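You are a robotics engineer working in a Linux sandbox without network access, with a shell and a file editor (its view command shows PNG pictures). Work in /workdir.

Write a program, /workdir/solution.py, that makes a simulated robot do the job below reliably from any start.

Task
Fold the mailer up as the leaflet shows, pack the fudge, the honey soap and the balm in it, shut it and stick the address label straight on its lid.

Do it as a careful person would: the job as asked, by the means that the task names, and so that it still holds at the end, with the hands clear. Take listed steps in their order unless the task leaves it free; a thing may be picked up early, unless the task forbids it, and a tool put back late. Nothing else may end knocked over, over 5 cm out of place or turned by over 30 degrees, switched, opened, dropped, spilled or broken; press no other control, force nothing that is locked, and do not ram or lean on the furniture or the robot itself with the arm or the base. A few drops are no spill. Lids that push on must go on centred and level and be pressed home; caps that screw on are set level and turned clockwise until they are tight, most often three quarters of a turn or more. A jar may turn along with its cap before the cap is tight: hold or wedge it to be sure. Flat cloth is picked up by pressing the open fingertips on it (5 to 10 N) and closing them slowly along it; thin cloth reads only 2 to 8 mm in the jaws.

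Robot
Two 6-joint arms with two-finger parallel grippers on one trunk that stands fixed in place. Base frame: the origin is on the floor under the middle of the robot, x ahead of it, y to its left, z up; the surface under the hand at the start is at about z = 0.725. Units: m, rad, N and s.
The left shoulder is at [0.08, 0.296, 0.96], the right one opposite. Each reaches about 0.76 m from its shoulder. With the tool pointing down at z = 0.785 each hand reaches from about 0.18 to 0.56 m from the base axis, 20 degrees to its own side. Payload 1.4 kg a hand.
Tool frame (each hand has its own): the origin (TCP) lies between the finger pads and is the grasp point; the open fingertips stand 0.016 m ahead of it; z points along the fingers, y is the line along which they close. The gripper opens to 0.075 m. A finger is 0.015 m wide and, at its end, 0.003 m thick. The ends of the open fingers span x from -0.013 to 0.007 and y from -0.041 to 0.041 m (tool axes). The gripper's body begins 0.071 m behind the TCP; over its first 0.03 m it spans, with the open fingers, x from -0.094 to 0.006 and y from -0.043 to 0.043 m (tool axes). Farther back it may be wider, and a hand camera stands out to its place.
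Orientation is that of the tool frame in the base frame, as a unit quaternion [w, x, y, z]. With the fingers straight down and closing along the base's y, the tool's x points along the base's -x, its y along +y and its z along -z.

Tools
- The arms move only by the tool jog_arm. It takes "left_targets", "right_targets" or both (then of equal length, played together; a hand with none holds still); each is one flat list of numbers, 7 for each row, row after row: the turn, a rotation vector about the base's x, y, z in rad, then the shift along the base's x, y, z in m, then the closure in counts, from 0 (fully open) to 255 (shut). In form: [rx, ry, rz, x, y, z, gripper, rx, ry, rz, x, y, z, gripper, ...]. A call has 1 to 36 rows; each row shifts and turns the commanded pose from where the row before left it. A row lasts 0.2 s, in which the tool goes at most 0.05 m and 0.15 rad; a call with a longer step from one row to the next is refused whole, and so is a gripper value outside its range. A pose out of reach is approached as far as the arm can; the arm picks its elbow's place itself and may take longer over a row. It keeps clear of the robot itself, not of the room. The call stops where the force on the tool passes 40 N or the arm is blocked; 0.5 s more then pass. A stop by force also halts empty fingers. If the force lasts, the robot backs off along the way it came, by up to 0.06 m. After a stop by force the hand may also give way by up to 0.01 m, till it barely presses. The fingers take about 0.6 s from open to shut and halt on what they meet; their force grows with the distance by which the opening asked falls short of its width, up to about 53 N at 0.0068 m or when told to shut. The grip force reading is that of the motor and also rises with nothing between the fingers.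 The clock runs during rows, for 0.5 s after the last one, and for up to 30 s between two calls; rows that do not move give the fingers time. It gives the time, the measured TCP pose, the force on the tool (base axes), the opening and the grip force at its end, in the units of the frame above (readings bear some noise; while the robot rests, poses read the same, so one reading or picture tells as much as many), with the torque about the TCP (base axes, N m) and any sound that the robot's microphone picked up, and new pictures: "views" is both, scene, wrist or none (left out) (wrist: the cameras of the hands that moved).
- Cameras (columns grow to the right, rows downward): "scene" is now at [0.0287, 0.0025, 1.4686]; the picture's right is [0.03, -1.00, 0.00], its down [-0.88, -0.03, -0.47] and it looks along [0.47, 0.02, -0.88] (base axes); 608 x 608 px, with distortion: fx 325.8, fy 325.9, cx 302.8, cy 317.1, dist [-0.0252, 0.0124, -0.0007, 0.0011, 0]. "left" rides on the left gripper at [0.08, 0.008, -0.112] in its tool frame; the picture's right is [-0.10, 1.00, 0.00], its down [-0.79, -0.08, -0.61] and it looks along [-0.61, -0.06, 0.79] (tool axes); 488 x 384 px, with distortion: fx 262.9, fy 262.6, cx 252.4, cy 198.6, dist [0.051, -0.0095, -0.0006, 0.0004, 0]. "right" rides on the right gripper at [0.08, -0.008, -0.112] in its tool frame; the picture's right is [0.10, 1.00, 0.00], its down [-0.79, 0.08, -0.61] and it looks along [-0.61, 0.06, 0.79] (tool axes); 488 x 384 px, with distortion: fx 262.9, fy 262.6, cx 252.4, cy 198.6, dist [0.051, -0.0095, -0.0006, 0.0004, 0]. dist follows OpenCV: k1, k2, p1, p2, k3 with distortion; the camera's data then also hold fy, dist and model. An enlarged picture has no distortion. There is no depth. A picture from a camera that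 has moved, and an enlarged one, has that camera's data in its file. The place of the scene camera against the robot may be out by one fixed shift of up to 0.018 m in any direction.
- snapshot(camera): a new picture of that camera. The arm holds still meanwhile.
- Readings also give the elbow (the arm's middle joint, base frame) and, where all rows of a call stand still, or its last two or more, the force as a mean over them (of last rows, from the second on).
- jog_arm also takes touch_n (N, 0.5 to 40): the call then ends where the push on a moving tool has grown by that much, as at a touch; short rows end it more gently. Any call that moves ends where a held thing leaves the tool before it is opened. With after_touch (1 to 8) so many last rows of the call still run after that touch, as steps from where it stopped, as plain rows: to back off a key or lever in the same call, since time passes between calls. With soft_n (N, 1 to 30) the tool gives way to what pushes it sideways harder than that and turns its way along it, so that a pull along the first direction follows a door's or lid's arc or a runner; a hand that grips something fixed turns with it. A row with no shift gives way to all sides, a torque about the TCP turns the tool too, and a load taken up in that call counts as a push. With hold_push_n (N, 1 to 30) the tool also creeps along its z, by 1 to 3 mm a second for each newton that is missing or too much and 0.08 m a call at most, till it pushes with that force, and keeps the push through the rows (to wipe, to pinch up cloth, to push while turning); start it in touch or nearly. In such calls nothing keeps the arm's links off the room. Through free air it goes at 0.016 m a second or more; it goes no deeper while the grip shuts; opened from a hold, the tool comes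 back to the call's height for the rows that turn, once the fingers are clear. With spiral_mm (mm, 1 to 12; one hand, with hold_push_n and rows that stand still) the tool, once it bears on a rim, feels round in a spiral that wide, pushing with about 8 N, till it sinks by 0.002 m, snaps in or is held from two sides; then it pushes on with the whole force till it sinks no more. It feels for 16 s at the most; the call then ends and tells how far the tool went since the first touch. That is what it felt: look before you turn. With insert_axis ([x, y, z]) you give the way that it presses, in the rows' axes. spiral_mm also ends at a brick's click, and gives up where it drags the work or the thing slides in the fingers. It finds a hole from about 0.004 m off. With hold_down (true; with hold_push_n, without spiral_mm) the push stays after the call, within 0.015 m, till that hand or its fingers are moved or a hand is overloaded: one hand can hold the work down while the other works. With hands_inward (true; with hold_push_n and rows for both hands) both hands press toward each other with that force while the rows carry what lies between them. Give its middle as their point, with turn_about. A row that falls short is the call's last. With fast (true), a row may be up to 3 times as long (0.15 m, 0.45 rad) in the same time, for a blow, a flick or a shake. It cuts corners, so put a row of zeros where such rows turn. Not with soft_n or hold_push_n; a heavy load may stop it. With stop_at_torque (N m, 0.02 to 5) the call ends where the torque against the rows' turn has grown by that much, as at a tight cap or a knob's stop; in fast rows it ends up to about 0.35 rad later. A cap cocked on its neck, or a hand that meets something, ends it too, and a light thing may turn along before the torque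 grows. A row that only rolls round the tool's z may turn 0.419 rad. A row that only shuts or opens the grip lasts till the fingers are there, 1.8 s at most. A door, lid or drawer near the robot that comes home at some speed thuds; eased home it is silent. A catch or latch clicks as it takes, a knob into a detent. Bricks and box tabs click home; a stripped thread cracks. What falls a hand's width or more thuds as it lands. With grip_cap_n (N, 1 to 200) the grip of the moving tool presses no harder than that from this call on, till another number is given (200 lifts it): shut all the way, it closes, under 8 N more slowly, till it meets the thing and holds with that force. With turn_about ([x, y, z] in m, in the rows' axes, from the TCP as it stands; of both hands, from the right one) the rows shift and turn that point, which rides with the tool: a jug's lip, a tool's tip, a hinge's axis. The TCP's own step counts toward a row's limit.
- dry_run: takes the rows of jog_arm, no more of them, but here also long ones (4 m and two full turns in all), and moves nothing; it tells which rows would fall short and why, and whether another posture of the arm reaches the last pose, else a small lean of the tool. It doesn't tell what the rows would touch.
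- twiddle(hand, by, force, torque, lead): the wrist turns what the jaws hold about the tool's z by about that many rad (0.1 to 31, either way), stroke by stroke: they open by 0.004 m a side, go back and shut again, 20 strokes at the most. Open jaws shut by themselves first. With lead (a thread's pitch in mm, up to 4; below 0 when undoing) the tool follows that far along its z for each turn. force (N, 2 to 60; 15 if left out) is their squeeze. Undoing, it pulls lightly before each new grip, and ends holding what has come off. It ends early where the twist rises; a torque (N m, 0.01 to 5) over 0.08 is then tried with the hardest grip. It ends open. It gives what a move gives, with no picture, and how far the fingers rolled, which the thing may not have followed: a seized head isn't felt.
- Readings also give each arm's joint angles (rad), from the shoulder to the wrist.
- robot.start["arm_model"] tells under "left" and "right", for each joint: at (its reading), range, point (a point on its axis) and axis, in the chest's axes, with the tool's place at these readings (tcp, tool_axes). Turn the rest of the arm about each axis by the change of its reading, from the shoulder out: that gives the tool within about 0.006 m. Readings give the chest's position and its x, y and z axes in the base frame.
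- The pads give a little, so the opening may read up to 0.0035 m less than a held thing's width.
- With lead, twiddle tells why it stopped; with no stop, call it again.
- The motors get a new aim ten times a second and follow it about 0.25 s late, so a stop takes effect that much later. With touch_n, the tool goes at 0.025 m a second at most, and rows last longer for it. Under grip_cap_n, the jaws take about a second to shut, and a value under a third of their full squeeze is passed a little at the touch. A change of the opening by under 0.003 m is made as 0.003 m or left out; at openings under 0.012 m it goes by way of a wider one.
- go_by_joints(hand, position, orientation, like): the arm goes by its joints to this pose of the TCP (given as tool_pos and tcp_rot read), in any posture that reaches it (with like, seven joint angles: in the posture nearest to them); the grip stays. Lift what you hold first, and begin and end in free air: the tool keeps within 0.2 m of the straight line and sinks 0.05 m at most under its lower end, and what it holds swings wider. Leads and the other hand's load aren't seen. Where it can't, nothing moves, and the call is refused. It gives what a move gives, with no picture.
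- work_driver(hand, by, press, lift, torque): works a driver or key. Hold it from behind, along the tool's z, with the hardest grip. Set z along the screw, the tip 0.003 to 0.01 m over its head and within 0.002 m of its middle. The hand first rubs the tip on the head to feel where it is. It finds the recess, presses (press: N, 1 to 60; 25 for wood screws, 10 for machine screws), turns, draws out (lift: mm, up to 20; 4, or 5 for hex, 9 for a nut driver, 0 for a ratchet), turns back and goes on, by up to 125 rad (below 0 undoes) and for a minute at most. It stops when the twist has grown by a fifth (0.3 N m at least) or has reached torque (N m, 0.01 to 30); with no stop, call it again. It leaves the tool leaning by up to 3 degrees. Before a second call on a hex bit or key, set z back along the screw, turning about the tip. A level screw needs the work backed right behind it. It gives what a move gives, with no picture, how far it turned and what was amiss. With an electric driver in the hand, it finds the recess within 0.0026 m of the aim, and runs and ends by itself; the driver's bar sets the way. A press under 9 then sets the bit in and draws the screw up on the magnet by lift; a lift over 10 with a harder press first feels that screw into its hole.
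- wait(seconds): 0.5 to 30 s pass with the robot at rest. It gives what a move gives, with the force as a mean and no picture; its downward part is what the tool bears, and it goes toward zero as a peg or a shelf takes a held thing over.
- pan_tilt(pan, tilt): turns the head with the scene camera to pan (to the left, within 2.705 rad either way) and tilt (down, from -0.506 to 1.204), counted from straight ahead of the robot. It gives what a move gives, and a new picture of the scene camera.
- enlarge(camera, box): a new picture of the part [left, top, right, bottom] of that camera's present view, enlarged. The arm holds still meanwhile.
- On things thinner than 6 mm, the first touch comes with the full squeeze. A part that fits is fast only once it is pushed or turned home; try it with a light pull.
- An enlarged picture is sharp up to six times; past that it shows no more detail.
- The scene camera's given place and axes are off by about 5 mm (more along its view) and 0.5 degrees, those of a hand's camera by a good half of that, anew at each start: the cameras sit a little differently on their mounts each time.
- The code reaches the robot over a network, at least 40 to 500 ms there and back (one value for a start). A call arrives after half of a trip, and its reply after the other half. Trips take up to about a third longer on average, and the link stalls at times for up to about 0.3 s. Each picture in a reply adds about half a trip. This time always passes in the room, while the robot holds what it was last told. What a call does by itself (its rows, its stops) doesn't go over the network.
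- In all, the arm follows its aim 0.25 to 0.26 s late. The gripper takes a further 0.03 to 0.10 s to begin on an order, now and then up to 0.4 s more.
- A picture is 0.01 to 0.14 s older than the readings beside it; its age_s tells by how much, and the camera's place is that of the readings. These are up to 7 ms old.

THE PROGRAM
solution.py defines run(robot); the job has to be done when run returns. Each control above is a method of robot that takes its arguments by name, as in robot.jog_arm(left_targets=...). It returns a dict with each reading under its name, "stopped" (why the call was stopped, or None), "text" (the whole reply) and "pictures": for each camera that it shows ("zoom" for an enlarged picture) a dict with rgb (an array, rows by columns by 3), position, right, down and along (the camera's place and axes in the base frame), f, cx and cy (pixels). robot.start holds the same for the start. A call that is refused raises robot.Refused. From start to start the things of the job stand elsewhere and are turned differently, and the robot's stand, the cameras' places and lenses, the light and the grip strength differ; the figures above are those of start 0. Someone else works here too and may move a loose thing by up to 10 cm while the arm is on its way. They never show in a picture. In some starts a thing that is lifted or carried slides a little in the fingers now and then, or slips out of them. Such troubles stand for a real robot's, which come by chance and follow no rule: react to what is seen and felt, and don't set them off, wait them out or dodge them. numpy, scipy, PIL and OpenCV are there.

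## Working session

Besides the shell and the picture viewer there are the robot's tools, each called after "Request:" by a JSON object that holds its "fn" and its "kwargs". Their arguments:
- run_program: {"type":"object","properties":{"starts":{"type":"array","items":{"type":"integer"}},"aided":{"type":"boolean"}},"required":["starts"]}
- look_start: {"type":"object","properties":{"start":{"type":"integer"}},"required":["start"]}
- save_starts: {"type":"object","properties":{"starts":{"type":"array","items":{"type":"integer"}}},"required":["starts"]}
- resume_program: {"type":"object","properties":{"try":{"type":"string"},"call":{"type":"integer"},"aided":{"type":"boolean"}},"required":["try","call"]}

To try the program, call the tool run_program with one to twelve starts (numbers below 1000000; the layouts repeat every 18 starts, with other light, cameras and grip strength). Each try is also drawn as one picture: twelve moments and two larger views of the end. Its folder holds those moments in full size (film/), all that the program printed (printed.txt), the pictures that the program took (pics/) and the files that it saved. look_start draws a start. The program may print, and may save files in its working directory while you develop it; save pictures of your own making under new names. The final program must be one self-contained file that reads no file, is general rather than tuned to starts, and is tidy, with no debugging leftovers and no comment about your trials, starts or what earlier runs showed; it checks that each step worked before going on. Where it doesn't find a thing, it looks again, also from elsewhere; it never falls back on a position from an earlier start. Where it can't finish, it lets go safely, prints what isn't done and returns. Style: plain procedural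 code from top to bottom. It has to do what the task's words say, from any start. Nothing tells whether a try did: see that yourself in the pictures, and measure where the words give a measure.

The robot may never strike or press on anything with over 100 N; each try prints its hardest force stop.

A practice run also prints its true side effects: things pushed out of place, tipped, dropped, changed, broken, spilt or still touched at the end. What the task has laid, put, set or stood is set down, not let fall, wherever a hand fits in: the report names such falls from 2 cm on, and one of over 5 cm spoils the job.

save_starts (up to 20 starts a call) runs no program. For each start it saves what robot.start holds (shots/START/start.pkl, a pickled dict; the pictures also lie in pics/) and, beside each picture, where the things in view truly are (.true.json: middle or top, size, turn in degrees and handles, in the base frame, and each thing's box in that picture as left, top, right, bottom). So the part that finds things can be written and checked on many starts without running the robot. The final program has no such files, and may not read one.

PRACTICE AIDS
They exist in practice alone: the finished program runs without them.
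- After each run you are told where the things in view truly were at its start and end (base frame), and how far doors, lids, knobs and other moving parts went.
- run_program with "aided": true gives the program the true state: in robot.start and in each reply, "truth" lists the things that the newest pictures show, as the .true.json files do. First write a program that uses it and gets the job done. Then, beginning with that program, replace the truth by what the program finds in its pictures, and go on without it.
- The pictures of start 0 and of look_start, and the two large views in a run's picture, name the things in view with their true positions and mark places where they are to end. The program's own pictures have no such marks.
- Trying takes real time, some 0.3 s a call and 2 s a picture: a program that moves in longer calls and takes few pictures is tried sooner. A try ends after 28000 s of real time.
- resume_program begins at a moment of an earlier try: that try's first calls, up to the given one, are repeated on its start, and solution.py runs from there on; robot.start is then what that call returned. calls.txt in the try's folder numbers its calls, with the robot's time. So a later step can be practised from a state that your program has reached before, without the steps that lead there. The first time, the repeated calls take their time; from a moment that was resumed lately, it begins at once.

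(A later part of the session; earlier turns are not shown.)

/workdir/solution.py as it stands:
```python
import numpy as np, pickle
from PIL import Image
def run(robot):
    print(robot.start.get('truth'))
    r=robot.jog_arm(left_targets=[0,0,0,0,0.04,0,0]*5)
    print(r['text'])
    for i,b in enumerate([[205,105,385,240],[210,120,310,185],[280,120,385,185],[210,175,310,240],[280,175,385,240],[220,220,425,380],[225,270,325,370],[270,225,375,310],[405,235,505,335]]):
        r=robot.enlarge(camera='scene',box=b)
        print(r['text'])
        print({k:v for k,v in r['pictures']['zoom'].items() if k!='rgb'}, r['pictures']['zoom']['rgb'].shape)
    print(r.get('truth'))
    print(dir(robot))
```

```bash
cd /workdir; ls -R runs/002_start0 | head -60; cat runs/002_start0/calls.txt; head -c 6000 runs/002_start0/printed.txt | tail -c 3000
```

```text
runs/002_start0:
calls.txt
film
film.png
pics
printed.txt
solution.py

runs/002_start0/film:
00_0s.png
01_0s.png
02_0s.png
03_0s.png
04_0s.png
05_0s.png
06_4s.png
07_4s.png
08_4s.png
09_4s.png
10_4s.png
11_4s.png

runs/002_start0/pics:
000_left.json
000_left.png
000_right.json
000_right.png
000_scene.json
000_scene.png
002_zoom.json
002_zoom.png
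003_zoom.json
003_zoom.png
004_zoom.json
004_zoom.png
005_zoom.json
005_zoom.png
006_zoom.json
006_zoom.png
007_zoom.json
007_zoom.png
008_zoom.json
008_zoom.png
009_zoom.json
009_zoom.png
010_zoom.json
010_zoom.png
1 1.8 s jog_arm
2 1.9 s enlarge
3 2.2 s enlarge
4 2.4 s enlarge
5 2.6 s enlarge
6 2.8 s enlarge
7 3.0 s enlarge
8 3.2 s enlarge
9 3.5 s enlarge
10 3.7 s enlarge
 1.278, 1.569, -0.293]
left_elbow: [0.1981, 0.3419, 1.1931]
right_tool_pos: [0.3534, -0.4849, 0.9395]
right_tcp_rot: [0.001, 0.004, 1.0, -0.006]
right_contact_force: [1.4, 0.3, 0.2]
right_torque: [0.04, -0.03, 0.01]
right_gripper_width: 0.075
right_gripper_force: 0.0
right_joint angles: [-0.497, 0.436, 0.0, 1.45, 1.248, 1.581, -0.49]
right_elbow: [0.1759, -0.3629, 1.1989]
left joints allow a turn about the tool's z of: [1.745, -2.443]
chest position: [0.0, -0.0001, 0.9599]
chest axes: [[1.0, 0.0, 0.0], [0.0, 1.0, 0.0], [0.0, 0.0, 1.0]]
head pan, tilt: [0.033, 1.079]
3.35 times; it has an f, cx and cy of its own
{'position': array([0.0287, 0.0025, 1.4686]), 'right': array([ 0.0328, -0.9995,  0.    ]), 'down': array([-0.8808, -0.0289, -0.4726]), 'along': array([ 0.4724,  0.0155, -0.8813]), 'f': 1090.9, 'cx': 331.1, 'cy': 791.3, 'age_s': 0.087} (608, 608, 3)
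6.02 times; it has an f, cx and cy of its own
{'position': array([0.0287, 0.0025, 1.4686]), 'right': array([ 0.0328, -0.9995,  0.    ]), 'down': array([-0.8808, -0.0289, -0.4726]), 'along': array([ 0.4724,  0.0155, -0.8813]), 'f': 1962.2, 'cx': 564.9, 'cy': 1300.9, 'age_s': 0.098} (608, 608, 3)
5.75 times; it has an f, cx and cy of its own
{'position': array([0.0287, 0.0025, 1.4686]), 'right': array([ 0.0328, -0.9995,  0.    ]), 'down': array([-0.8808, -0.0289, -0.4726]), 'along': array([ 0.4724,  0.0155, -0.8813]), 'f': 1872.2, 'cx': 132.9, 'cy': 1254.5, 'age_s': 0.106} (608, 608, 3)
6.04 times; it has an f, cx and cy of its own
{'position': array([0.0287, 0.0025, 1.4686]), 'right': array([ 0.0328, -0.9995,  0.    ]), 'down': array([-0.8808, -0.0289, -0.4726]), 'along': array([ 0.4724,  0.0155, -0.8813]), 'f': 1967.1, 'cx': 564.2, 'cy': 968.1, 'age_s': 0.103} (608, 608, 3)
5.77 times; it has an f, cx and cy of its own
{'position': array([0.0287, 0.0025, 1.4686]), 'right': array([ 0.0328, -0.9995,  0.    ]), 'down': array([-0.8808, -0.0289, -0.4726]), 'along': array([ 0.4724,  0.0155, -0.8813]), 'f': 1878.3, 'cx': 132.3, 'cy': 937.4, 'age_s': 0.094} (608, 608, 3)
2.95 times; it has an f, cx and cy of its own
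{'position': array([0.0287, 0.0025, 1.4686]), 'right': array([ 0.0328, -0.9995,  0.    ]), 'down': array([-0.8808, -0.0289, -0.4726]), 'along': array([ 0.4724,  0.0155, -0.8813]), 'f': 962.5, 'cx': 245.6, 'cy': 354.4, 'age_s': 0.105} (608, 608, 3)
6.06 times; it has an f, cx and cy of its own
{'position': array([0.0287, 0.0025, 1.4686]), 'right': array([ 0.0328, -0.9995,  0.    ]), 'down': array([-0.8808, -0.0289, -0.4726]), 'along': array([ 0.4724,  0.0155, -0.8813]), 'f': 1975.5, 'cx': 473.3, 'cy': 286.1, 'age_s': 0.116} (608, 608, 3)
5.78 times; it has an f, cx and cy of its own
{'position': array([0.0287, 0.0025, 1.4686]), 'right': array([ 0.0328, -0.9995,  0.    ]), 'down': array([-0.8808, -0.0289, -0.4726]), 'along': array([ 0.4724,  0.0155, -0.8813]), 'f': 1882.9, 'cx': 190.1, 'cy': 590.9, 'age_s': 0.114} (608, 608, 3)
6.01 times; it has an f, cx and cy of its own
{'position': array([
```

```bash
cd /workdir; python3 -c "
from PIL import Image
W=Image.new('RGB',(2*608,2*420))
for i in range(4):
    im=Image.open(f'runs/002_start0/pics/00{3+i}_zoom.png').crop((0,94,608,514))
    W.paste(im,((i%2)*608,(i//2)*420))
W.resize((1824,1260),Image.LANCZOS).save('pics/leaf.png')
W=Image.new('RGB',(2*608,2*608))
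for i in range(4):
    im=Image.open(f'runs/002_start0/pics/{7+i:03d}_zoom.png')
    W.paste(im,((i%2)*608,(i//2)*608))
W.save('pics/blank.png')
"
```

```text
(no output)
```

View /workdir/pics/leaf.png

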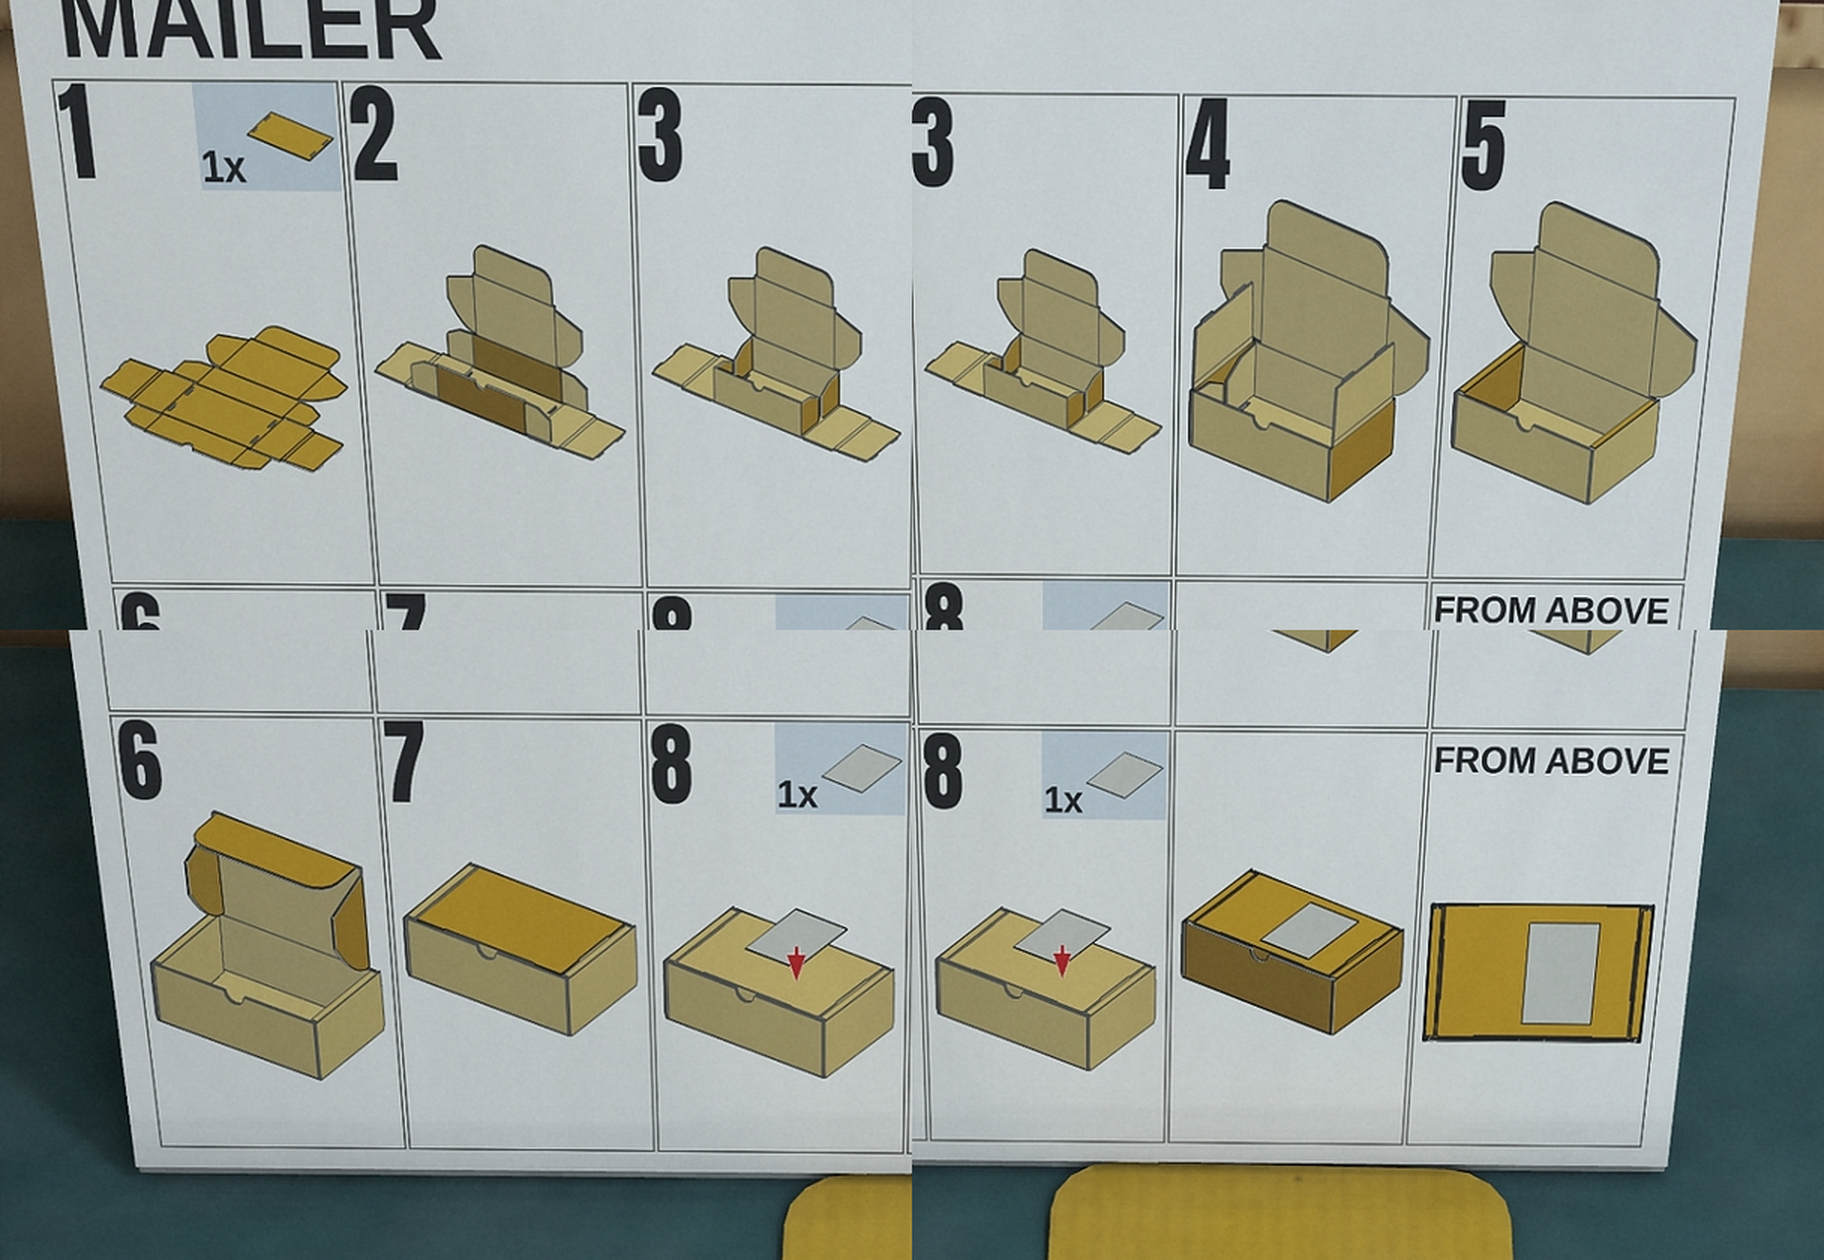

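View /workdir/pics/blank.png

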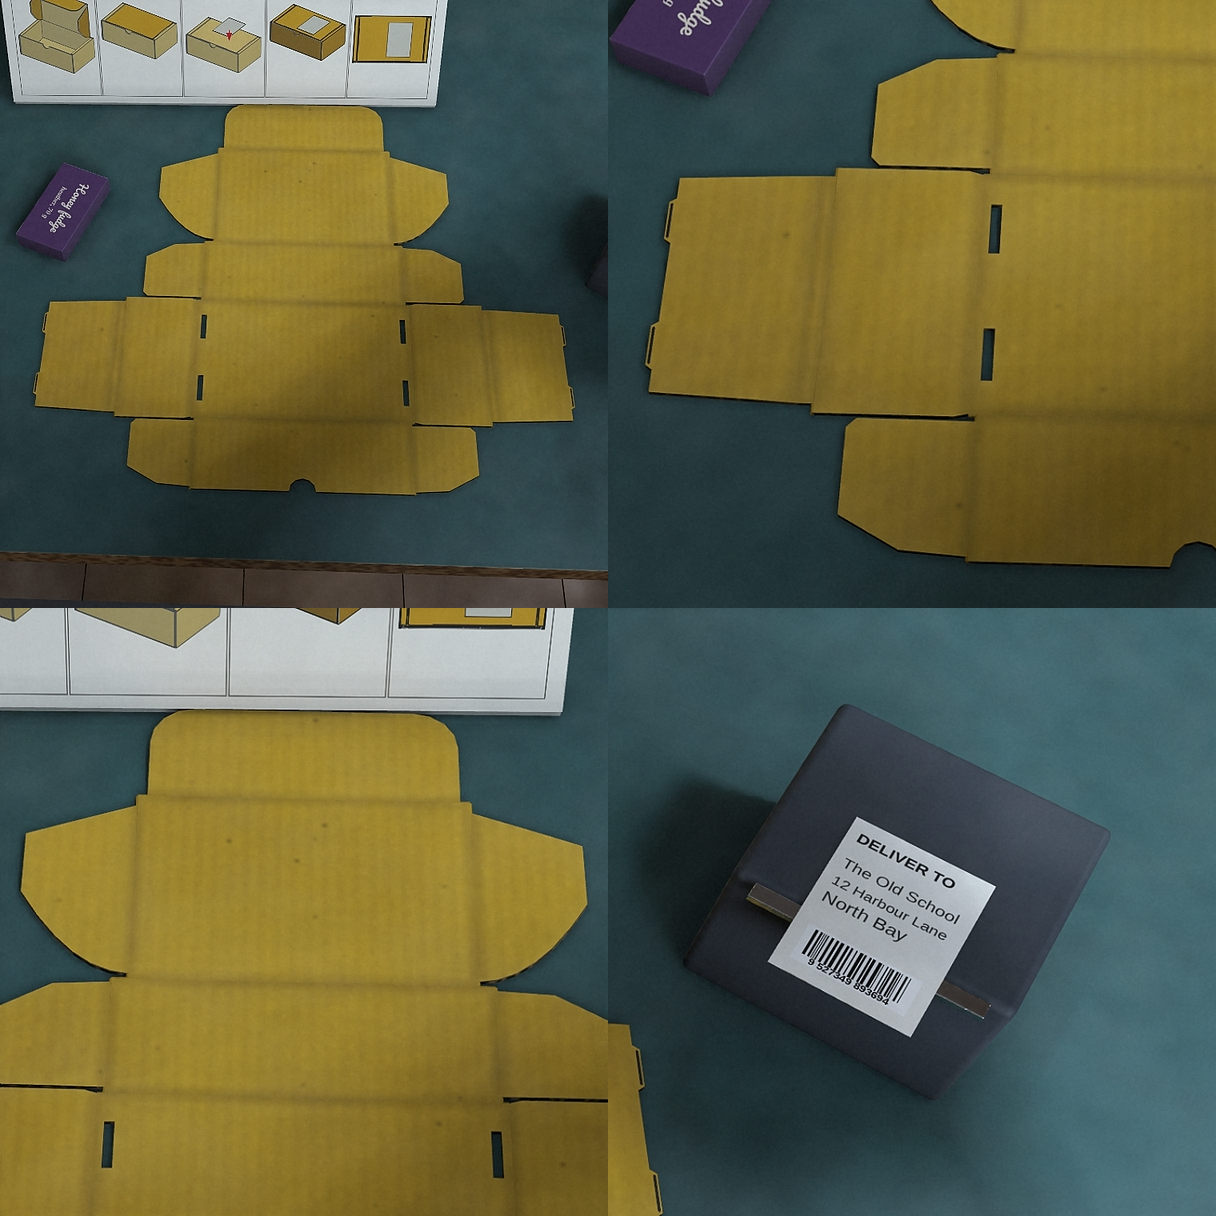

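View /workdir/runs/002_start0/film.png

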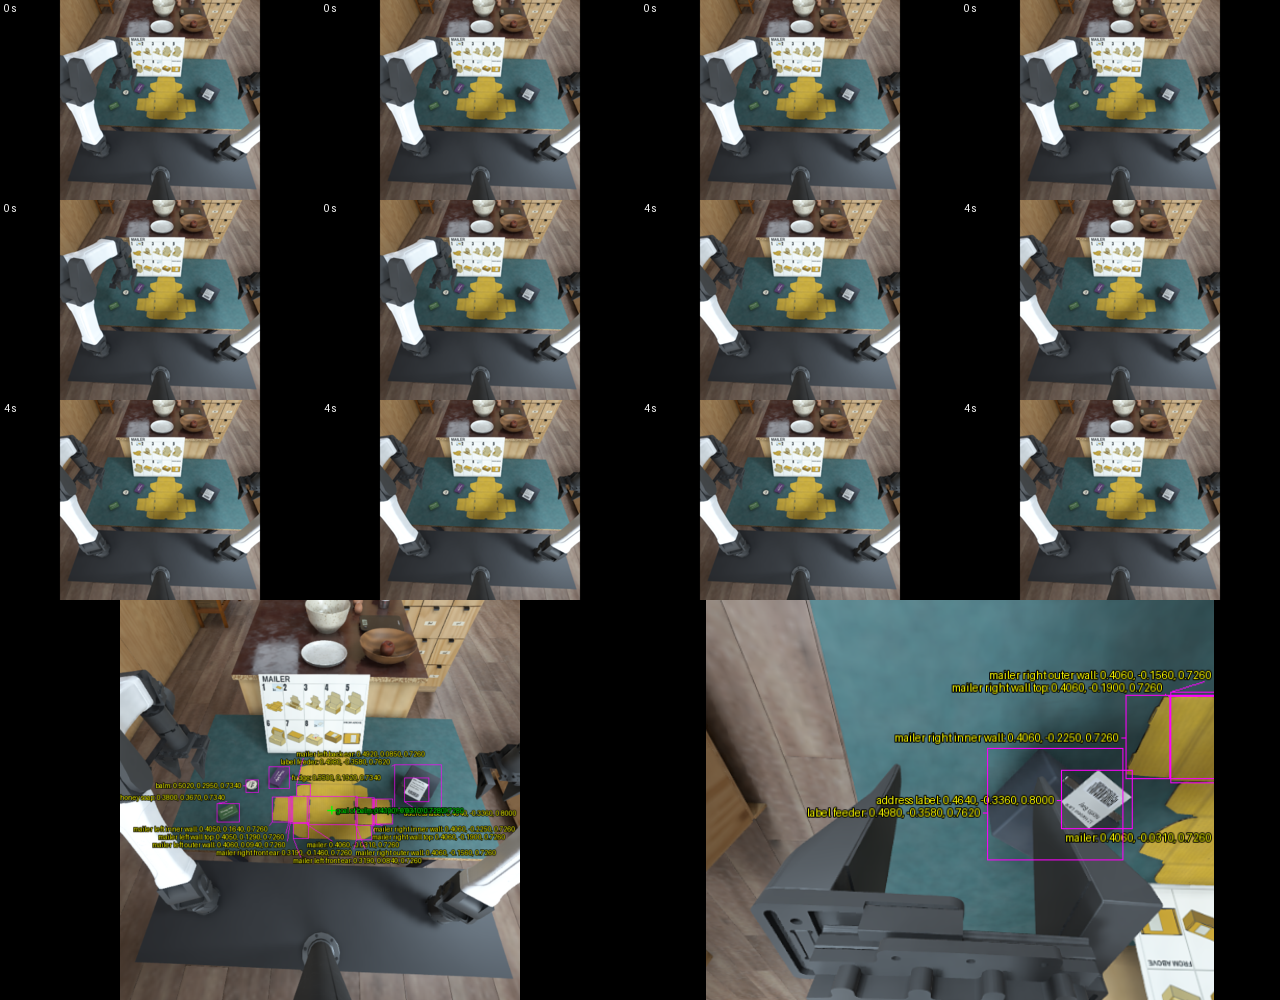

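```bash
cd /workdir; python3 -c "import mujoco" 2>&1; pip list 2>/dev/null | head -30; mkdir -p dev
cat > dev/kin.py <<'EOF'
import numpy as np, pickle
from scipy.spatial.transform import Rotation as Rot
S0=pickle.load(open('/workdir/shots/0/start.pkl','rb'))
def make(start,side):
    m=start['arm_model'][side]; idx=[0,1,3,4,5,6]
    ch=np.array(start['chest position'])
    ax=np.array(m['axis'])[idx]; ax/=np.linalg.norm(ax,axis=1)[:,None]
    return dict(at=np.array(m['at'])[idx],rng=np.array(m['range'])[idx],pt=np.array(m['point'])[idx]+ch,ax=ax,tcp=np.array(m['tcp'])+ch,R=Rot.from_matrix(np.array(m['tool_axes']).T).as_matrix())
def rv(v): return Rot.from_rotvec(v).as_matrix()
def fk(a,q,full=False):
    R=np.eye(3);t=np.zeros(3);P=[];A=[]
    for i in range(6):
        P.append(R@a['pt'][i]+t);A.append(R@a['ax'][i])
        Ri=rv(a['ax'][i]*(q[i]-a['at'][i]))
        t=R@(a['pt'][i]-Ri@a['pt'][i])+t;R=R@Ri
    p=R@a['tcp']+t;Rt=R@a['R']
    if full:
        P=np.array(P);A=np.array(A)
        return p,Rt,np.vstack([np.cross(A,p-P).T,A.T]),P
    return p,Rt
def ik(a,p,R,q0=None,n=60):
    q=np.array(a['at'] if q0 is None else q0,float)
    for k in range(n):
        pp,RR,J,_=fk(a,q,True)
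        e=np.r_[p-pp,0.2*Rot.from_matrix(R@RR.T).as_rotvec()];J=J.copy();J[3:]*=0.2
        if np.linalg.norm(e)<1e-5:break
        dq=J.T@np.linalg.solve(J@J.T+1e-4*np.eye(6),e)
        dq*=min(1,0.4/np.abs(dq).max())
        q=np.clip(q+dq,a['rng'][:,0],a['rng'][:,1])
    pp,RR=fk(a,q)
    return q,np.linalg.norm(p-pp),np.linalg.norm(Rot.from_matrix(R@RR.T).as_rotvec())
ARM={s:make(S0,s) for s in('left','right')}
if __name__=='__main__':
    for s in range(0,18,3):
        st=pickle.load(open(f'/workdir/shots/{s}/start.pkl','rb'))
        for side in ARM:
            q=np.array(st[side+'_joint angles'])[[0,1,3,4,5,6]]
            p,R=fk(ARM[side],q)
            print(s,side,np.round(p-st[side+'_tool_pos'],4),st[side+'_tool_pos'],st['chest position'],st['head pan, tilt'],st['pictures']['scene']['position'],st['pictures']['scene']['f'],st['pictures'][side]['f'])
    a=ARM['right']
    print(np.round(fk(a,[0,0,np.pi/2,0,np.pi/2,0],True)[3],4),np.round(fk(a,[0,0,np.pi/2,0,np.pi/2,0])[0],4),np.round(fk(a,[0,0,np.pi/2,0,np.pi/2,0])[1],3))
EOF
python3 dev/kin.py
```

```text
0 left [-0.0001  0.0005 -0.    ] [0.3968, 0.2148, 0.9407] [0.0, -0.0001, 0.9599] [0.033, 1.079] [0.0287 0.0025 1.4686] 325.8 262.9
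0 right [ 0.      0.0001 -0.0002] [0.3534, -0.4848, 0.9394] [0.0, -0.0001, 0.9599] [0.033, 1.079] [0.0287 0.0025 1.4686] 325.8 262.9
3 left [ 0.     -0.0002  0.    ] [0.3104, 0.1221, 0.9945] [-0.0001, -0.0001, 0.9598] [-0.073, 1.199] [ 0.0176 -0.0046  1.4601] 260.0 262.9
3 right [ 0.0003 -0.0003 -0.0003] [0.3704, -0.136, 0.9408] [-0.0001, -0.0001, 0.9598] [-0.073, 1.199] [ 0.0176 -0.0046  1.4601] 260.0 262.9
6 left [ 0.0004 -0.0001  0.0001] [0.32, 0.3723, 0.9405] [-0.0, -0.0001, 0.9601] [0.222, 1.145] [0.0212 0.0152 1.4637] 310.8 262.9
6 right [-0.0002 -0.0003 -0.0002] [0.2716, -0.0202, 0.9413] [-0.0, -0.0001, 0.9601] [0.222, 1.145] [0.0212 0.0152 1.4637] 310.8 262.9
9 left [-0.0001 -0.0002 -0.0005] [0.3077, 0.4568, 0.9408] [-0.0001, -0.0001, 0.9601] [0.302, 1.138] [0.0203 0.0207 1.4642] 252.1 262.9
9 right [ 0.0002  0.0001 -0.0001] [0.274, 0.0056, 0.9411] [-0.0001, -0.0001, 0.9601] [0.302, 1.138] [0.0203 0.0207 1.4642] 252.1 262.9
12 left [-0.0001  0.     -0.0001] [0.3278, 0.2218, 0.9406] [0.0, 0.0001, 0.9599] [0.003, 1.119] [2.5100e-02 3.0000e-04 1.4655e+00] 318.1 262.9
12 right [-0.0002 -0.0001 -0.0005] [0.2668, -0.064, 1.0008] [0.0, 0.0001, 0.9599] [0.003, 1.119] [2.5100e-02 3.0000e-04 1.4655e+00] 318.1 262.9
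15 left [-0.0001 -0.0004 -0.0003] [0.3146, 0.2394, 1.0044] [0.0001, 0.0001, 0.9602] [0.106, 1.115] [0.0251 0.0075 1.4658] 315.1 262.9
15 right [-0.0002  0.      0.0001] [0.2745, 0.0094, 0.9405] [0.0001, 0.0001, 0.9602] [0.106, 1.115] [0.0251 0.0075 1.4658] 315.1 262.9
[[ 0.06   -0.3001  0.919 ]
 [ 0.08   -0.3001  0.9599]
 [ 0.08   -0.3001  1.2239]
 [ 0.325  -0.3001  1.2839]
 [ 0.3991 -0.3001  1.3234]
 [ 0.4343 -0.3001  1.2839]] [ 0.5654 -0.3001  1.2399] [[-0.  0.  1.]
 [-0.  1. -0.]
 [-1. -0. -0.]]
```

```bash
cd /workdir; cat > dev/lib0.py <<'EOF'
import numpy as np, cv2, pickle
from PIL import Image
from scipy.spatial.transform import Rotation as Rot
np.set_printoptions(precision=4,suppress=True,linewidth=200)
DOWN=np.array([[-1.,0,0],[0,1,0],[0,0,-1]])
def rv(v): return Rot.from_rotvec(v).as_matrix()
def lg(R): return Rot.from_matrix(R).as_rotvec()
def Rz(a): return rv([0,0,np.radians(a)])
def Ry(a): return rv([0,np.radians(a),0])
def Rx(a): return rv([np.radians(a),0,0])
def q2R(q): return Rot.from_quat([q[1],q[2],q[3],q[0]]).as_matrix()
G={}
def init(robot):
    G['robot']=robot;G['r']=robot.start
    G['cmd']={s:[np.array(robot.start[s+'_tool_pos']),q2R(robot.start[s+'_tcp_rot']),0] for s in('left','right')}
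def meas(s):
    return np.array(G['r'][s+'_tool_pos']),q2R(G['r'][s+'_tcp_rot'])
def rep(s,tag=''):
    p,R=meas(s);c=G['cmd'][s];r=G['r']
    print(tag,s,'t',r['t'],'p',p,'err mm',np.round((p-c[0])*1e3,1),'deg',np.round(np.degrees(lg(R@c[1].T)),1),'F',r[s+'_contact_force'],'w',r[s+'_gripper_width'],r['stopped'])
def go(s,p=None,R=None,g=None,step=0.03,ang=0.12,hold=0,**kw):
    c=G['cmd'][s]
    p=c[0] if p is None else np.array(p,float);R=c[1] if R is None else R;g=c[2] if g is None else g
    d=p-c[0];w=lg(R@c[1].T)
    n=max(1,int(np.ceil(max(np.linalg.norm(d)/step,np.linalg.norm(w)/ang))))
    rows=[list(w/n)+list(d/n)+[g]]*n+[[0]*6+[g]]*hold
    for i in range(0,len(rows),36):
        G['r']=G['robot'].jog_arm(**{s+'_targets':[float(x) for r in rows[i:i+36] for x in r]},**kw)
        if G['r']['stopped']:break
    G['cmd'][s]=[p,R,g]
    return G['r']
def proj(pic,P):
    d=np.asarray(P,float)-pic['position'];z=d@pic['along'];x=d@pic['right']/z;y=d@pic['down']/z
    if pic.get('dist') is not None:
        k1,k2,p1,p2,k3=pic['dist'];r2=x*x+y*y;k=1+k1*r2+k2*r2**2+k3*r2**3
        x,y=x*k+2*p1*x*y+p2*(r2+2*x*x),y*k+p1*(r2+2*y*y)+2*p2*x*y
    return np.stack([pic['f']*x+pic['cx'],pic.get('fy',pic['f'])*y+pic['cy']],-1)
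def zoom(P,half=50,cam='scene'):
    pic=G['robot'].start['pictures']['scene']
    u=proj(pic,P)
    G['r']=G['robot'].enlarge(camera=cam,box=[int(u[0]-half),int(u[1]-half),int(u[0]+half),int(u[1]+half)])
    return G['r']['pictures']['zoom']
EOF
cat > dev/e1.py <<'EOF'
def run(robot):
    init(robot)
    s='right'
    go('left',[0.35,0.45,0.95]);rep('left')
    for k in range(3):
        go(s,hold=3);rep(s,'hold')
    go(s,[0.35,-0.2,0.95]);rep(s)
    go(s,hold=3);rep(s,'hold')
    for d in ([0.002,0,0],[0.002,0,0],[0.002,0,0],[0.002,0,0],[-0.002,0,0],[-0.002,0,0],[-0.002,0,0],[-0.002,0,0],[0,0,0.002],[0,0,0.002],[0,0,0.002],[0,0,0.002],[0,0,-0.002],[0,0,-0.002],[0,0,-0.002],[0,0,-0.002],[0,0,-0.002],[0,0.002,0],[0,0.002,0],[0,-0.002,0],[0,-0.002,0],[0,-0.002,0],[0,-0.002,0]):
        go(s,G['cmd'][s][0]+d);rep(s,str(d))
    # tool horizontal pointing to +y
    H=Rz(75)@Ry(-90)@DOWN
    go(s,[0.25,0.0,1.1],H);rep(s);zoom(meas(s)[0]-0.05*meas(s)[1][:,2],75)
    go(s,R=H@Rz(90));rep(s);zoom(meas(s)[0]-0.05*meas(s)[1][:,2],75)
    go(s,R=H@Rz(-70));rep(s);zoom(meas(s)[0]-0.05*meas(s)[1][:,2],75)
    go(s,g=255,hold=4);rep(s);zoom(meas(s)[0]-0.05*meas(s)[1][:,2],75)
    go(s,R=H);rep(s);zoom(meas(s)[0]-0.05*meas(s)[1][:,2],75)
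    print(G['r']['text'])
    robot.snapshot(camera='right')
    robot.snapshot(camera='scene')
EOF
cat dev/lib0.py dev/e1.py > solution.py
```

```text
(no output)
```

Request:
{"fn": "run_program", "kwargs": {"starts": [0]}}

```text
start 0: the program ran to its end; ended at 50 s after 41 calls; force stops 0; side effects: none; picture: runs/003_start0/film.png
truly, at the start (base frame, m): mailer middle [0.406, -0.031, 0.726], turned -90.0 degrees; fudge middle [0.55, 0.192, 0.734], turned 158.0 degrees; mailer inside top [0.41, -0.031, 0.728], turned -90.0 degrees; honey soap middle [0.38, 0.367, 0.734], turned -55.0 degrees; balm middle [0.502, 0.295, 0.734], turned 175.0 degrees; address label middle [0.464, -0.336, 0.8], turned -123.0 degrees; mailer left inner wall middle [0.405, 0.164, 0.726], turned to 0.0 degrees (shut 90.0, open 0.0); mailer left wall top middle [0.405, 0.129, 0.726], turned to 0.0 degrees (shut 90.0, open 0.0); mailer left outer wall middle [0.406, 0.094, 0.726], turned to -0.0 degrees (shut 90.0, open 0.0); label feeder middle [0.498, -0.358, 0.762], turned -123.0 degrees; mailer left front ear middle [0.319, 0.084, 0.726], turned to -0.0 degrees (shut 90.0, open 0.0); mailer left back ear middle [0.492, 0.085, 0.726], turned to 0.0 degrees (shut 90.0, open 0.0); mailer left lid wing middle [0.58, 0.075, 0.726], turned to 0.0 degrees (shut 90.0, open 0.0); mailer front wall middle [0.318, -0.031, 0.726], turned to 0.0 degrees (shut 90.0, open 0.0); mailer right inner wall middle [0.406, -0.225, 0.726], turned to 0.0 degrees (shut 90.0, open 0.0); mailer back wall middle [0.494, -0.03, 0.726], turned to -0.0 degrees (shut 90.0, open 0.0)
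truly, at the end (base frame, m): mailer middle [0.406, -0.031, 0.726], turned -90.0 degrees; fudge middle [0.55, 0.192, 0.734], turned 158.0 degrees; mailer inside top [0.41, -0.031, 0.728], turned -90.0 degrees; honey soap middle [0.38, 0.367, 0.734], turned -55.0 degrees; balm middle [0.502, 0.295, 0.734], turned 175.0 degrees; mailer left inner wall middle [0.405, 0.164, 0.726], turned to 0.0 degrees (shut 90.0, open 0.0); mailer front wall middle [0.318, -0.031, 0.726], turned to 0.0 degrees (shut 90.0, open 0.0); mailer left front ear middle [0.319, 0.084, 0.726], turned to -0.0 degrees (shut 90.0, open 0.0); mailer left wall top middle [0.405, 0.129, 0.726], turned to 0.0 degrees (shut 90.0, open 0.0); mailer right front ear middle [0.319, -0.146, 0.726], turned to -0.0 degrees (shut 90.0, open 0.0); mailer left outer wall middle [0.406, 0.094, 0.726], turned to -0.0 degrees (shut 90.0, open 0.0); mailer right outer wall middle [0.406, -0.156, 0.726], turned to -0.0 degrees (shut 90.0, open 0.0); mailer right wall top middle [0.406, -0.19, 0.726], turned to 0.0 degrees (shut 90.0, open 0.0); mailer back wall middle [0.494, -0.03, 0.726], turned to -0.0 degrees (shut 90.0, open 0.0); mailer left back ear middle [0.492, 0.085, 0.726], turned to 0.0 degrees (shut 90.0, open 0.0)
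truly, parts that move: mailer left inner wall turns from 90 (shut) to 0 (open) degrees: 0 at the start, 0 to 0 on the way, 0 at the end; mailer left wall top turns from 90 (shut) to 0 (open) degrees: 0 at the start, 0 to 0 on the way, 0 at the end; mailer left outer wall turns from 90 (shut) to 0 (open) degrees: -0 at the start, -0 to -0 on the way, -0 at the end; mailer left front ear turns from 90 (shut) to 0 (open) degrees: -0 at the start, -0 to -0 on the way, -0 at the end; mailer left back ear turns from 90 (shut) to 0 (open) degrees: 0 at the start, 0 to 0 on the way, 0 at the end; mailer left lid wing turns from 90 (shut) to 0 (open) degrees: 0 at the start, 0 to 0 on the way, 0 at the end; mailer front wall turns from 90 (shut) to 0 (open) degrees: 0 at the start, 0 to 0 on the way, 0 at the end; mailer right inner wall turns from 90 (shut) to 0 (open) degrees: 0 at the start, 0 to 0 on the way, 0 at the end
 deg [0.3 0.2 0.2] F [-2.1, -0.3, -1.3] w 0.075 None
[0, 0, 0.002] right t 19.2 p [ 0.3498 -0.1988  0.954 ] err mm [-0.2  1.2  0. ] deg [0.3 0.3 0.3] F [-0.6, 0.3, -0.6] w 0.075 None
[0, 0, 0.002] right t 20.1 p [ 0.3499 -0.1988  0.9555] err mm [-0.1  1.2 -0.5] deg [0.3 0.3 0.3] F [1.4, -0.4, -1.7] w 0.075 None
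[0, 0, 0.002] right t 20.9 p [ 0.3509 -0.1986  0.9579] err mm [ 0.9  1.4 -0.1] deg [0.3 0.1 0.2] F [0.1, -0.6, -1.2] w 0.075 None
[0, 0, -0.002] right t 21.8 p [ 0.3506 -0.1986  0.9569] err mm [0.6 1.4 0.9] deg [0.3 0.2 0.3] F [1.8, -0.2, 0.1] w 0.075 None
[0, 0, -0.002] right t 22.6 p [ 0.3498 -0.1987  0.955 ] err mm [-0.2  1.3  1. ] deg [0.3 0.3 0.3] F [1.7, -0.1, 0.1] w 0.075 None
[0, 0, -0.002] right t 23.5 p [ 0.3501 -0.1989  0.9537] err mm [0.1 1.1 1.7] deg [0.3 0.3 0.2] F [1.4, 0.3, 0.9] w 0.075 None
[0, 0, -0.002] right t 24.3 p [ 0.3495 -0.199   0.9511] err mm [-0.5  1.   1.1] deg [0.3 0.3 0.2] F [2.8, 1.1, 1.0] w 0.075 None
[0, 0, -0.002] right t 25.2 p [ 0.3498 -0.1988  0.949 ] err mm [-0.2  1.2  1. ] deg [0.3 0.3 0.2] F [1.0, 0.6, 0.6] w 0.075 None
[0, 0.002, 0] right t 26.1 p [ 0.3495 -0.197   0.9488] err mm [-0.5  1.   0.8] deg [0.3 0.2 0.2] F [-0.7, -1.3, 0.2] w 0.075 None
[0, 0.002, 0] right t 27.0 p [ 0.3494 -0.1951  0.9492] err mm [-0.6  0.9  1.2] deg [0.3 0.2 0.2] F [-2.2, -0.9, -0.4] w 0.075 None
[0, -0.002, 0] right t 27.8 p [ 0.3496 -0.1956  0.9493] err mm [-0.4  2.4  1.3] deg [0.3 0.2 0.1] F [-2.4, -0.7, -1.0] w 0.075 None
[0, -0.002, 0] right t 28.7 p [ 0.3499 -0.1977  0.949 ] err mm [-0.1  2.3  1. ] deg [ 0.3  0.2 -0.1] F [2.4, 1.6, 0.5] w 0.075 None
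[0, -0.002, 0] right t 29.5 p [ 0.3497 -0.2004  0.9484] err mm [-0.3  1.6  0.4] deg [ 0.3  0.5 -0.2] F [3.8, 1.1, -0.4] w 0.075 None
[0, -0.002, 0] right t 30.4 p [ 0.3502 -0.2023  0.9479] err mm [ 0.2  1.7 -0.1] deg [ 0.2  0.5 -0.2] F [4.0, 1.9, 0.6] w 0.075 None
 right t 34.5 p [ 0.2506 -0.0002  1.0993] err mm [ 0.6 -0.2 -0.7] deg [ 0.   0.2 -0.5] F [-0.1, -1.0, 2.5] w 0.075 None
 right t 38.1 p [0.251  0.0004 1.0999] err mm [ 1.   0.4 -0.1] deg [-0.2 -0.4  0.1] F [-0.1, 0.7, 2.5] w 0.075 None
 right t 43.8 p [0.2493 0.0008 1.0996] err mm [-0.7  0.8 -0.4] deg [-0.2  0.1  0. ] F [0.5, 0.7, 1.9] w 0.075 None
 right t 46.1 p [0.2501 0.0005 1.1   ] err mm [0.1 0.5 0. ] deg [-0.1  0.1  0. ] F [-0.3, -0.4, -2.2] w 0.0 None
 right t 49.1 p [0.2507 0.     1.0983] err mm [ 0.7  0.  -1.7] deg [-0.3 -0.1 -0.1] F [-2.8, -1.7, -2.5] w 0.0 None
4.04 times; it has an f, cx and cy of its own
```

```bash
cd /workdir; d=$(ls -d runs/* | tail -1); cat $d/printed.txt; ls $d/pics
```

```text
 left t 2.2 p [0.35   0.4498 0.9498] err mm [ 0.  -0.2 -0.2] deg [ 0.6 -0.   0.2] F [-3.6, -1.5, -1.1] w 0.075 None
hold right t 3.7 p [ 0.3534 -0.4849  0.9395] err mm [ 0.  -0.1  0.1] deg [0. 0. 0.] F [-0.5, -0.9, -0.1] w 0.075 None
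hold right t 5.2 p [ 0.3534 -0.4849  0.9395] err mm [ 0.  -0.1  0.1] deg [0. 0. 0.] F [0.9, -0.4, 0.8] w 0.075 None
hold right t 6.6 p [ 0.3534 -0.4849  0.9395] err mm [ 0.  -0.1  0.1] deg [0. 0. 0.] F [0.2, -0.4, 0.1] w 0.075 None
 right t 9.2 p [ 0.3493 -0.1992  0.951 ] err mm [-0.7  0.8  1. ] deg [0.5 0.  0.3] F [-4.7, -1.9, -2.3] w 0.075 None
hold right t 10.7 p [ 0.3494 -0.1991  0.9511] err mm [-0.6  0.9  1.1] deg [ 0.5 -0.1  0.3] F [-3.1, -0.9, -1.4] w 0.075 None
[0.002, 0, 0] right t 11.6 p [ 0.3515 -0.1985  0.9502] err mm [-0.5  1.5  0.2] deg [0.5 0.  0.3] F [-2.1, -0.8, -1.8] w 0.075 None
[0.002, 0, 0] right t 12.4 p [ 0.3534 -0.1985  0.9505] err mm [-0.6  1.5  0.5] deg [ 0.5 -0.1  0.2] F [-2.5, -1.6, -1.5] w 0.075 None
[0.002, 0, 0] right t 13.2 p [ 0.3567 -0.1982  0.9501] err mm [0.7 1.8 0.1] deg [ 0.5 -0.   0.1] F [-3.3, -0.2, -1.7] w 0.075 None
[0.002, 0, 0] right t 14.1 p [ 0.3586 -0.1979  0.9505] err mm [0.6 2.1 0.5] deg [ 0.5 -0.   0.1] F [-3.7, -1.4, -1.2] w 0.075 None
[-0.002, 0, 0] right t 14.9 p [ 0.3582 -0.1977  0.9506] err mm [2.2 2.3 0.6] deg [ 0.5 -0.   0.1] F [3.6, 1.2, 0.8] w 0.075 None
[-0.002, 0, 0] right t 15.8 p [ 0.3549 -0.1978  0.9499] err mm [ 0.9  2.2 -0.1] deg [0.3 0.3 0.2] F [2.5, 0.1, -0.2] w 0.075 None
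[-0.002, 0, 0] right t 16.7 p [ 0.3525 -0.1988  0.9497] err mm [ 0.5  1.2 -0.3] deg [0.3 0.5 0.2] F [3.9, 1.6, 1.0] w 0.075 None
[-0.002, 0, 0] right t 17.5 p [ 0.35   -0.1989  0.9501] err mm [0.  1.1 0.1] deg [0.3 0.5 0.3] F [2.2, 0.8, 0.3] w 0.075 None
[0, 0, 0.002] right t 18.4 p [ 0.35   -0.1987  0.952 ] err mm [0.  1.3 0. ] deg [0.3 0.2 0.2] F [-2.1, -0.3, -1.3] w 0.075 None
[0, 0, 0.002] right t 19.2 p [ 0.3498 -0.1988  0.954 ] err mm [-0.2  1.2  0. ] deg [0.3 0.3 0.3] F [-0.6, 0.3, -0.6] w 0.075 None
[0, 0, 0.002] right t 20.1 p [ 0.3499 -0.1988  0.9555] err mm [-0.1  1.2 -0.5] deg [0.3 0.3 0.3] F [1.4, -0.4, -1.7] w 0.075 None
[0, 0, 0.002] right t 20.9 p [ 0.3509 -0.1986  0.9579] err mm [ 0.9  1.4 -0.1] deg [0.3 0.1 0.2] F [0.1, -0.6, -1.2] w 0.075 None
[0, 0, -0.002] right t 21.8 p [ 0.3506 -0.1986  0.9569] err mm [0.6 1.4 0.9] deg [0.3 0.2 0.3] F [1.8, -0.2, 0.1] w 0.075 None
[0, 0, -0.002] right t 22.6 p [ 0.3498 -0.1987  0.955 ] err mm [-0.2  1.3  1. ] deg [0.3 0.3 0.3] F [1.7, -0.1, 0.1] w 0.075 None
[0, 0, -0.002] right t 23.5 p [ 0.3501 -0.1989  0.9537] err mm [0.1 1.1 1.7] deg [0.3 0.3 0.2] F [1.4, 0.3, 0.9] w 0.075 None
[0, 0, -0.002] right t 24.3 p [ 0.3495 -0.199   0.9511] err mm [-0.5  1.   1.1] deg [0.3 0.3 0.2] F [2.8, 1.1, 1.0] w 0.075 None
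[0, 0, -0.002] right t 25.2 p [ 0.3498 -0.1988  0.949 ] err mm [-0.2  1.2  1. ] deg [0.3 0.3 0.2] F [1.0, 0.6, 0.6] w 0.075 None
[0, 0.002, 0] right t 26.1 p [ 0.3495 -0.197   0.9488] err mm [-0.5  1.   0.8] deg [0.3 0.2 0.2] F [-0.7, -1.3, 0.2] w 0.075 None
[0, 0.002, 0] right t 27.0 p [ 0.3494 -0.1951  0.9492] err mm [-0.6  0.9  1.2] deg [0.3 0.2 0.2] F [-2.2, -0.9, -0.4] w 0.075 None
[0, -0.002, 0] right t 27.8 p [ 0.3496 -0.1956  0.9493] err mm [-0.4  2.4  1.3] deg [0.3 0.2 0.1] F [-2.4, -0.7, -1.0] w 0.075 None
[0, -0.002, 0] right t 28.7 p [ 0.3499 -0.1977  0.949 ] err mm [-0.1  2.3  1. ] deg [ 0.3  0.2 -0.1] F [2.4, 1.6, 0.5] w 0.075 None
[0, -0.002, 0] right t 29.5 p [ 0.3497 -0.2004  0.9484] err mm [-0.3  1.6  0.4] deg [ 0.3  0.5 -0.2] F [3.8, 1.1, -0.4] w 0.075 None
[0, -0.002, 0] right t 30.4 p [ 0.3502 -0.2023  0.9479] err mm [ 0.2  1.7 -0.1] deg [ 0.2  0.5 -0.2] F [4.0, 1.9, 0.6] w 0.075 None
 right t 34.5 p [ 0.2506 -0.0002  1.0993] err mm [ 0.6 -0.2 -0.7] deg [ 0.   0.2 -0.5] F [-0.1, -1.0, 2.5] w 0.075 None
 right t 38.1 p [0.251  0.0004 1.0999] err mm [ 1.   0.4 -0.1] deg [-0.2 -0.4  0.1] F [-0.1, 0.7, 2.5] w 0.075 None
 right t 43.8 p [0.2493 0.0008 1.0996] err mm [-0.7  0.8 -0.4] deg [-0.2  0.1  0. ] F [0.5, 0.7, 1.9] w 0.075 None
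 right t 46.1 p [0.2501 0.0005 1.1   ] err mm [0.1 0.5 0. ] deg [-0.1  0.1  0. ] F [-0.3, -0.4, -2.2] w 0.0 None
 right t 49.1 p [0.2507 0.     1.0983] err mm [ 0.7  0.  -1.7] deg [-0.3 -0.1 -0.1] F [-2.8, -1.7, -2.5] w 0.0 None
4.04 times; it has an f, cx and cy of its own
000_left.json
000_left.png
000_right.json
000_right.png
000_scene.json
000_scene.png
037_zoom.json
037_zoom.png
039_zoom.json
039_zoom.png
042_zoom.json
042_zoom.png
044_zoom.json
044_zoom.png
047_zoom.json
047_zoom.png
048_right.json
048_right.png
049_scene.json
049_scene.png
```

```bash
cd /workdir; cat > dev/m.py <<'EOF'
#!/usr/bin/env python3
"""montage: m.py out cols size run pics..."""
import sys,glob
from PIL import Image,ImageDraw
cols=int(sys.argv[1]);size=int(sys.argv[2]);fs=[]
last=sorted(glob.glob('/workdir/runs/*'))[-1]
for a in sys.argv[3:]:
    if a.startswith('r='): last=glob.glob('/workdir/runs/'+a[2:]+'*')[0];continue
    fs+=sorted(glob.glob(a if '/' in a else last+'/pics/'+a+'.png') or glob.glob(last+'/'+a+'.png'))
rows=(len(fs)+cols-1)//cols
ims=[Image.open(f).convert('RGB') for f in fs]
h=max(int(size*i.height/i.width) for i in ims)
W=Image.new('RGB',(cols*size,rows*h))
for i,(f,im) in enumerate(zip(fs,ims)):
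    im=im.resize((size,int(size*im.height/im.width)),Image.LANCZOS);ImageDraw.Draw(im).text((3,3),f.split('/')[-1],fill=(255,0,255))
    W.paste(im,((i%cols)*size,(i//cols)*h))
W.save('/workdir/pics/m.png');print(len(fs),W.size)
EOF
chmod +x dev/m.py; dev/m.py 3 608 '0[34]*_zoom' 048_right
```

```text
6 (1824, 1216)
```

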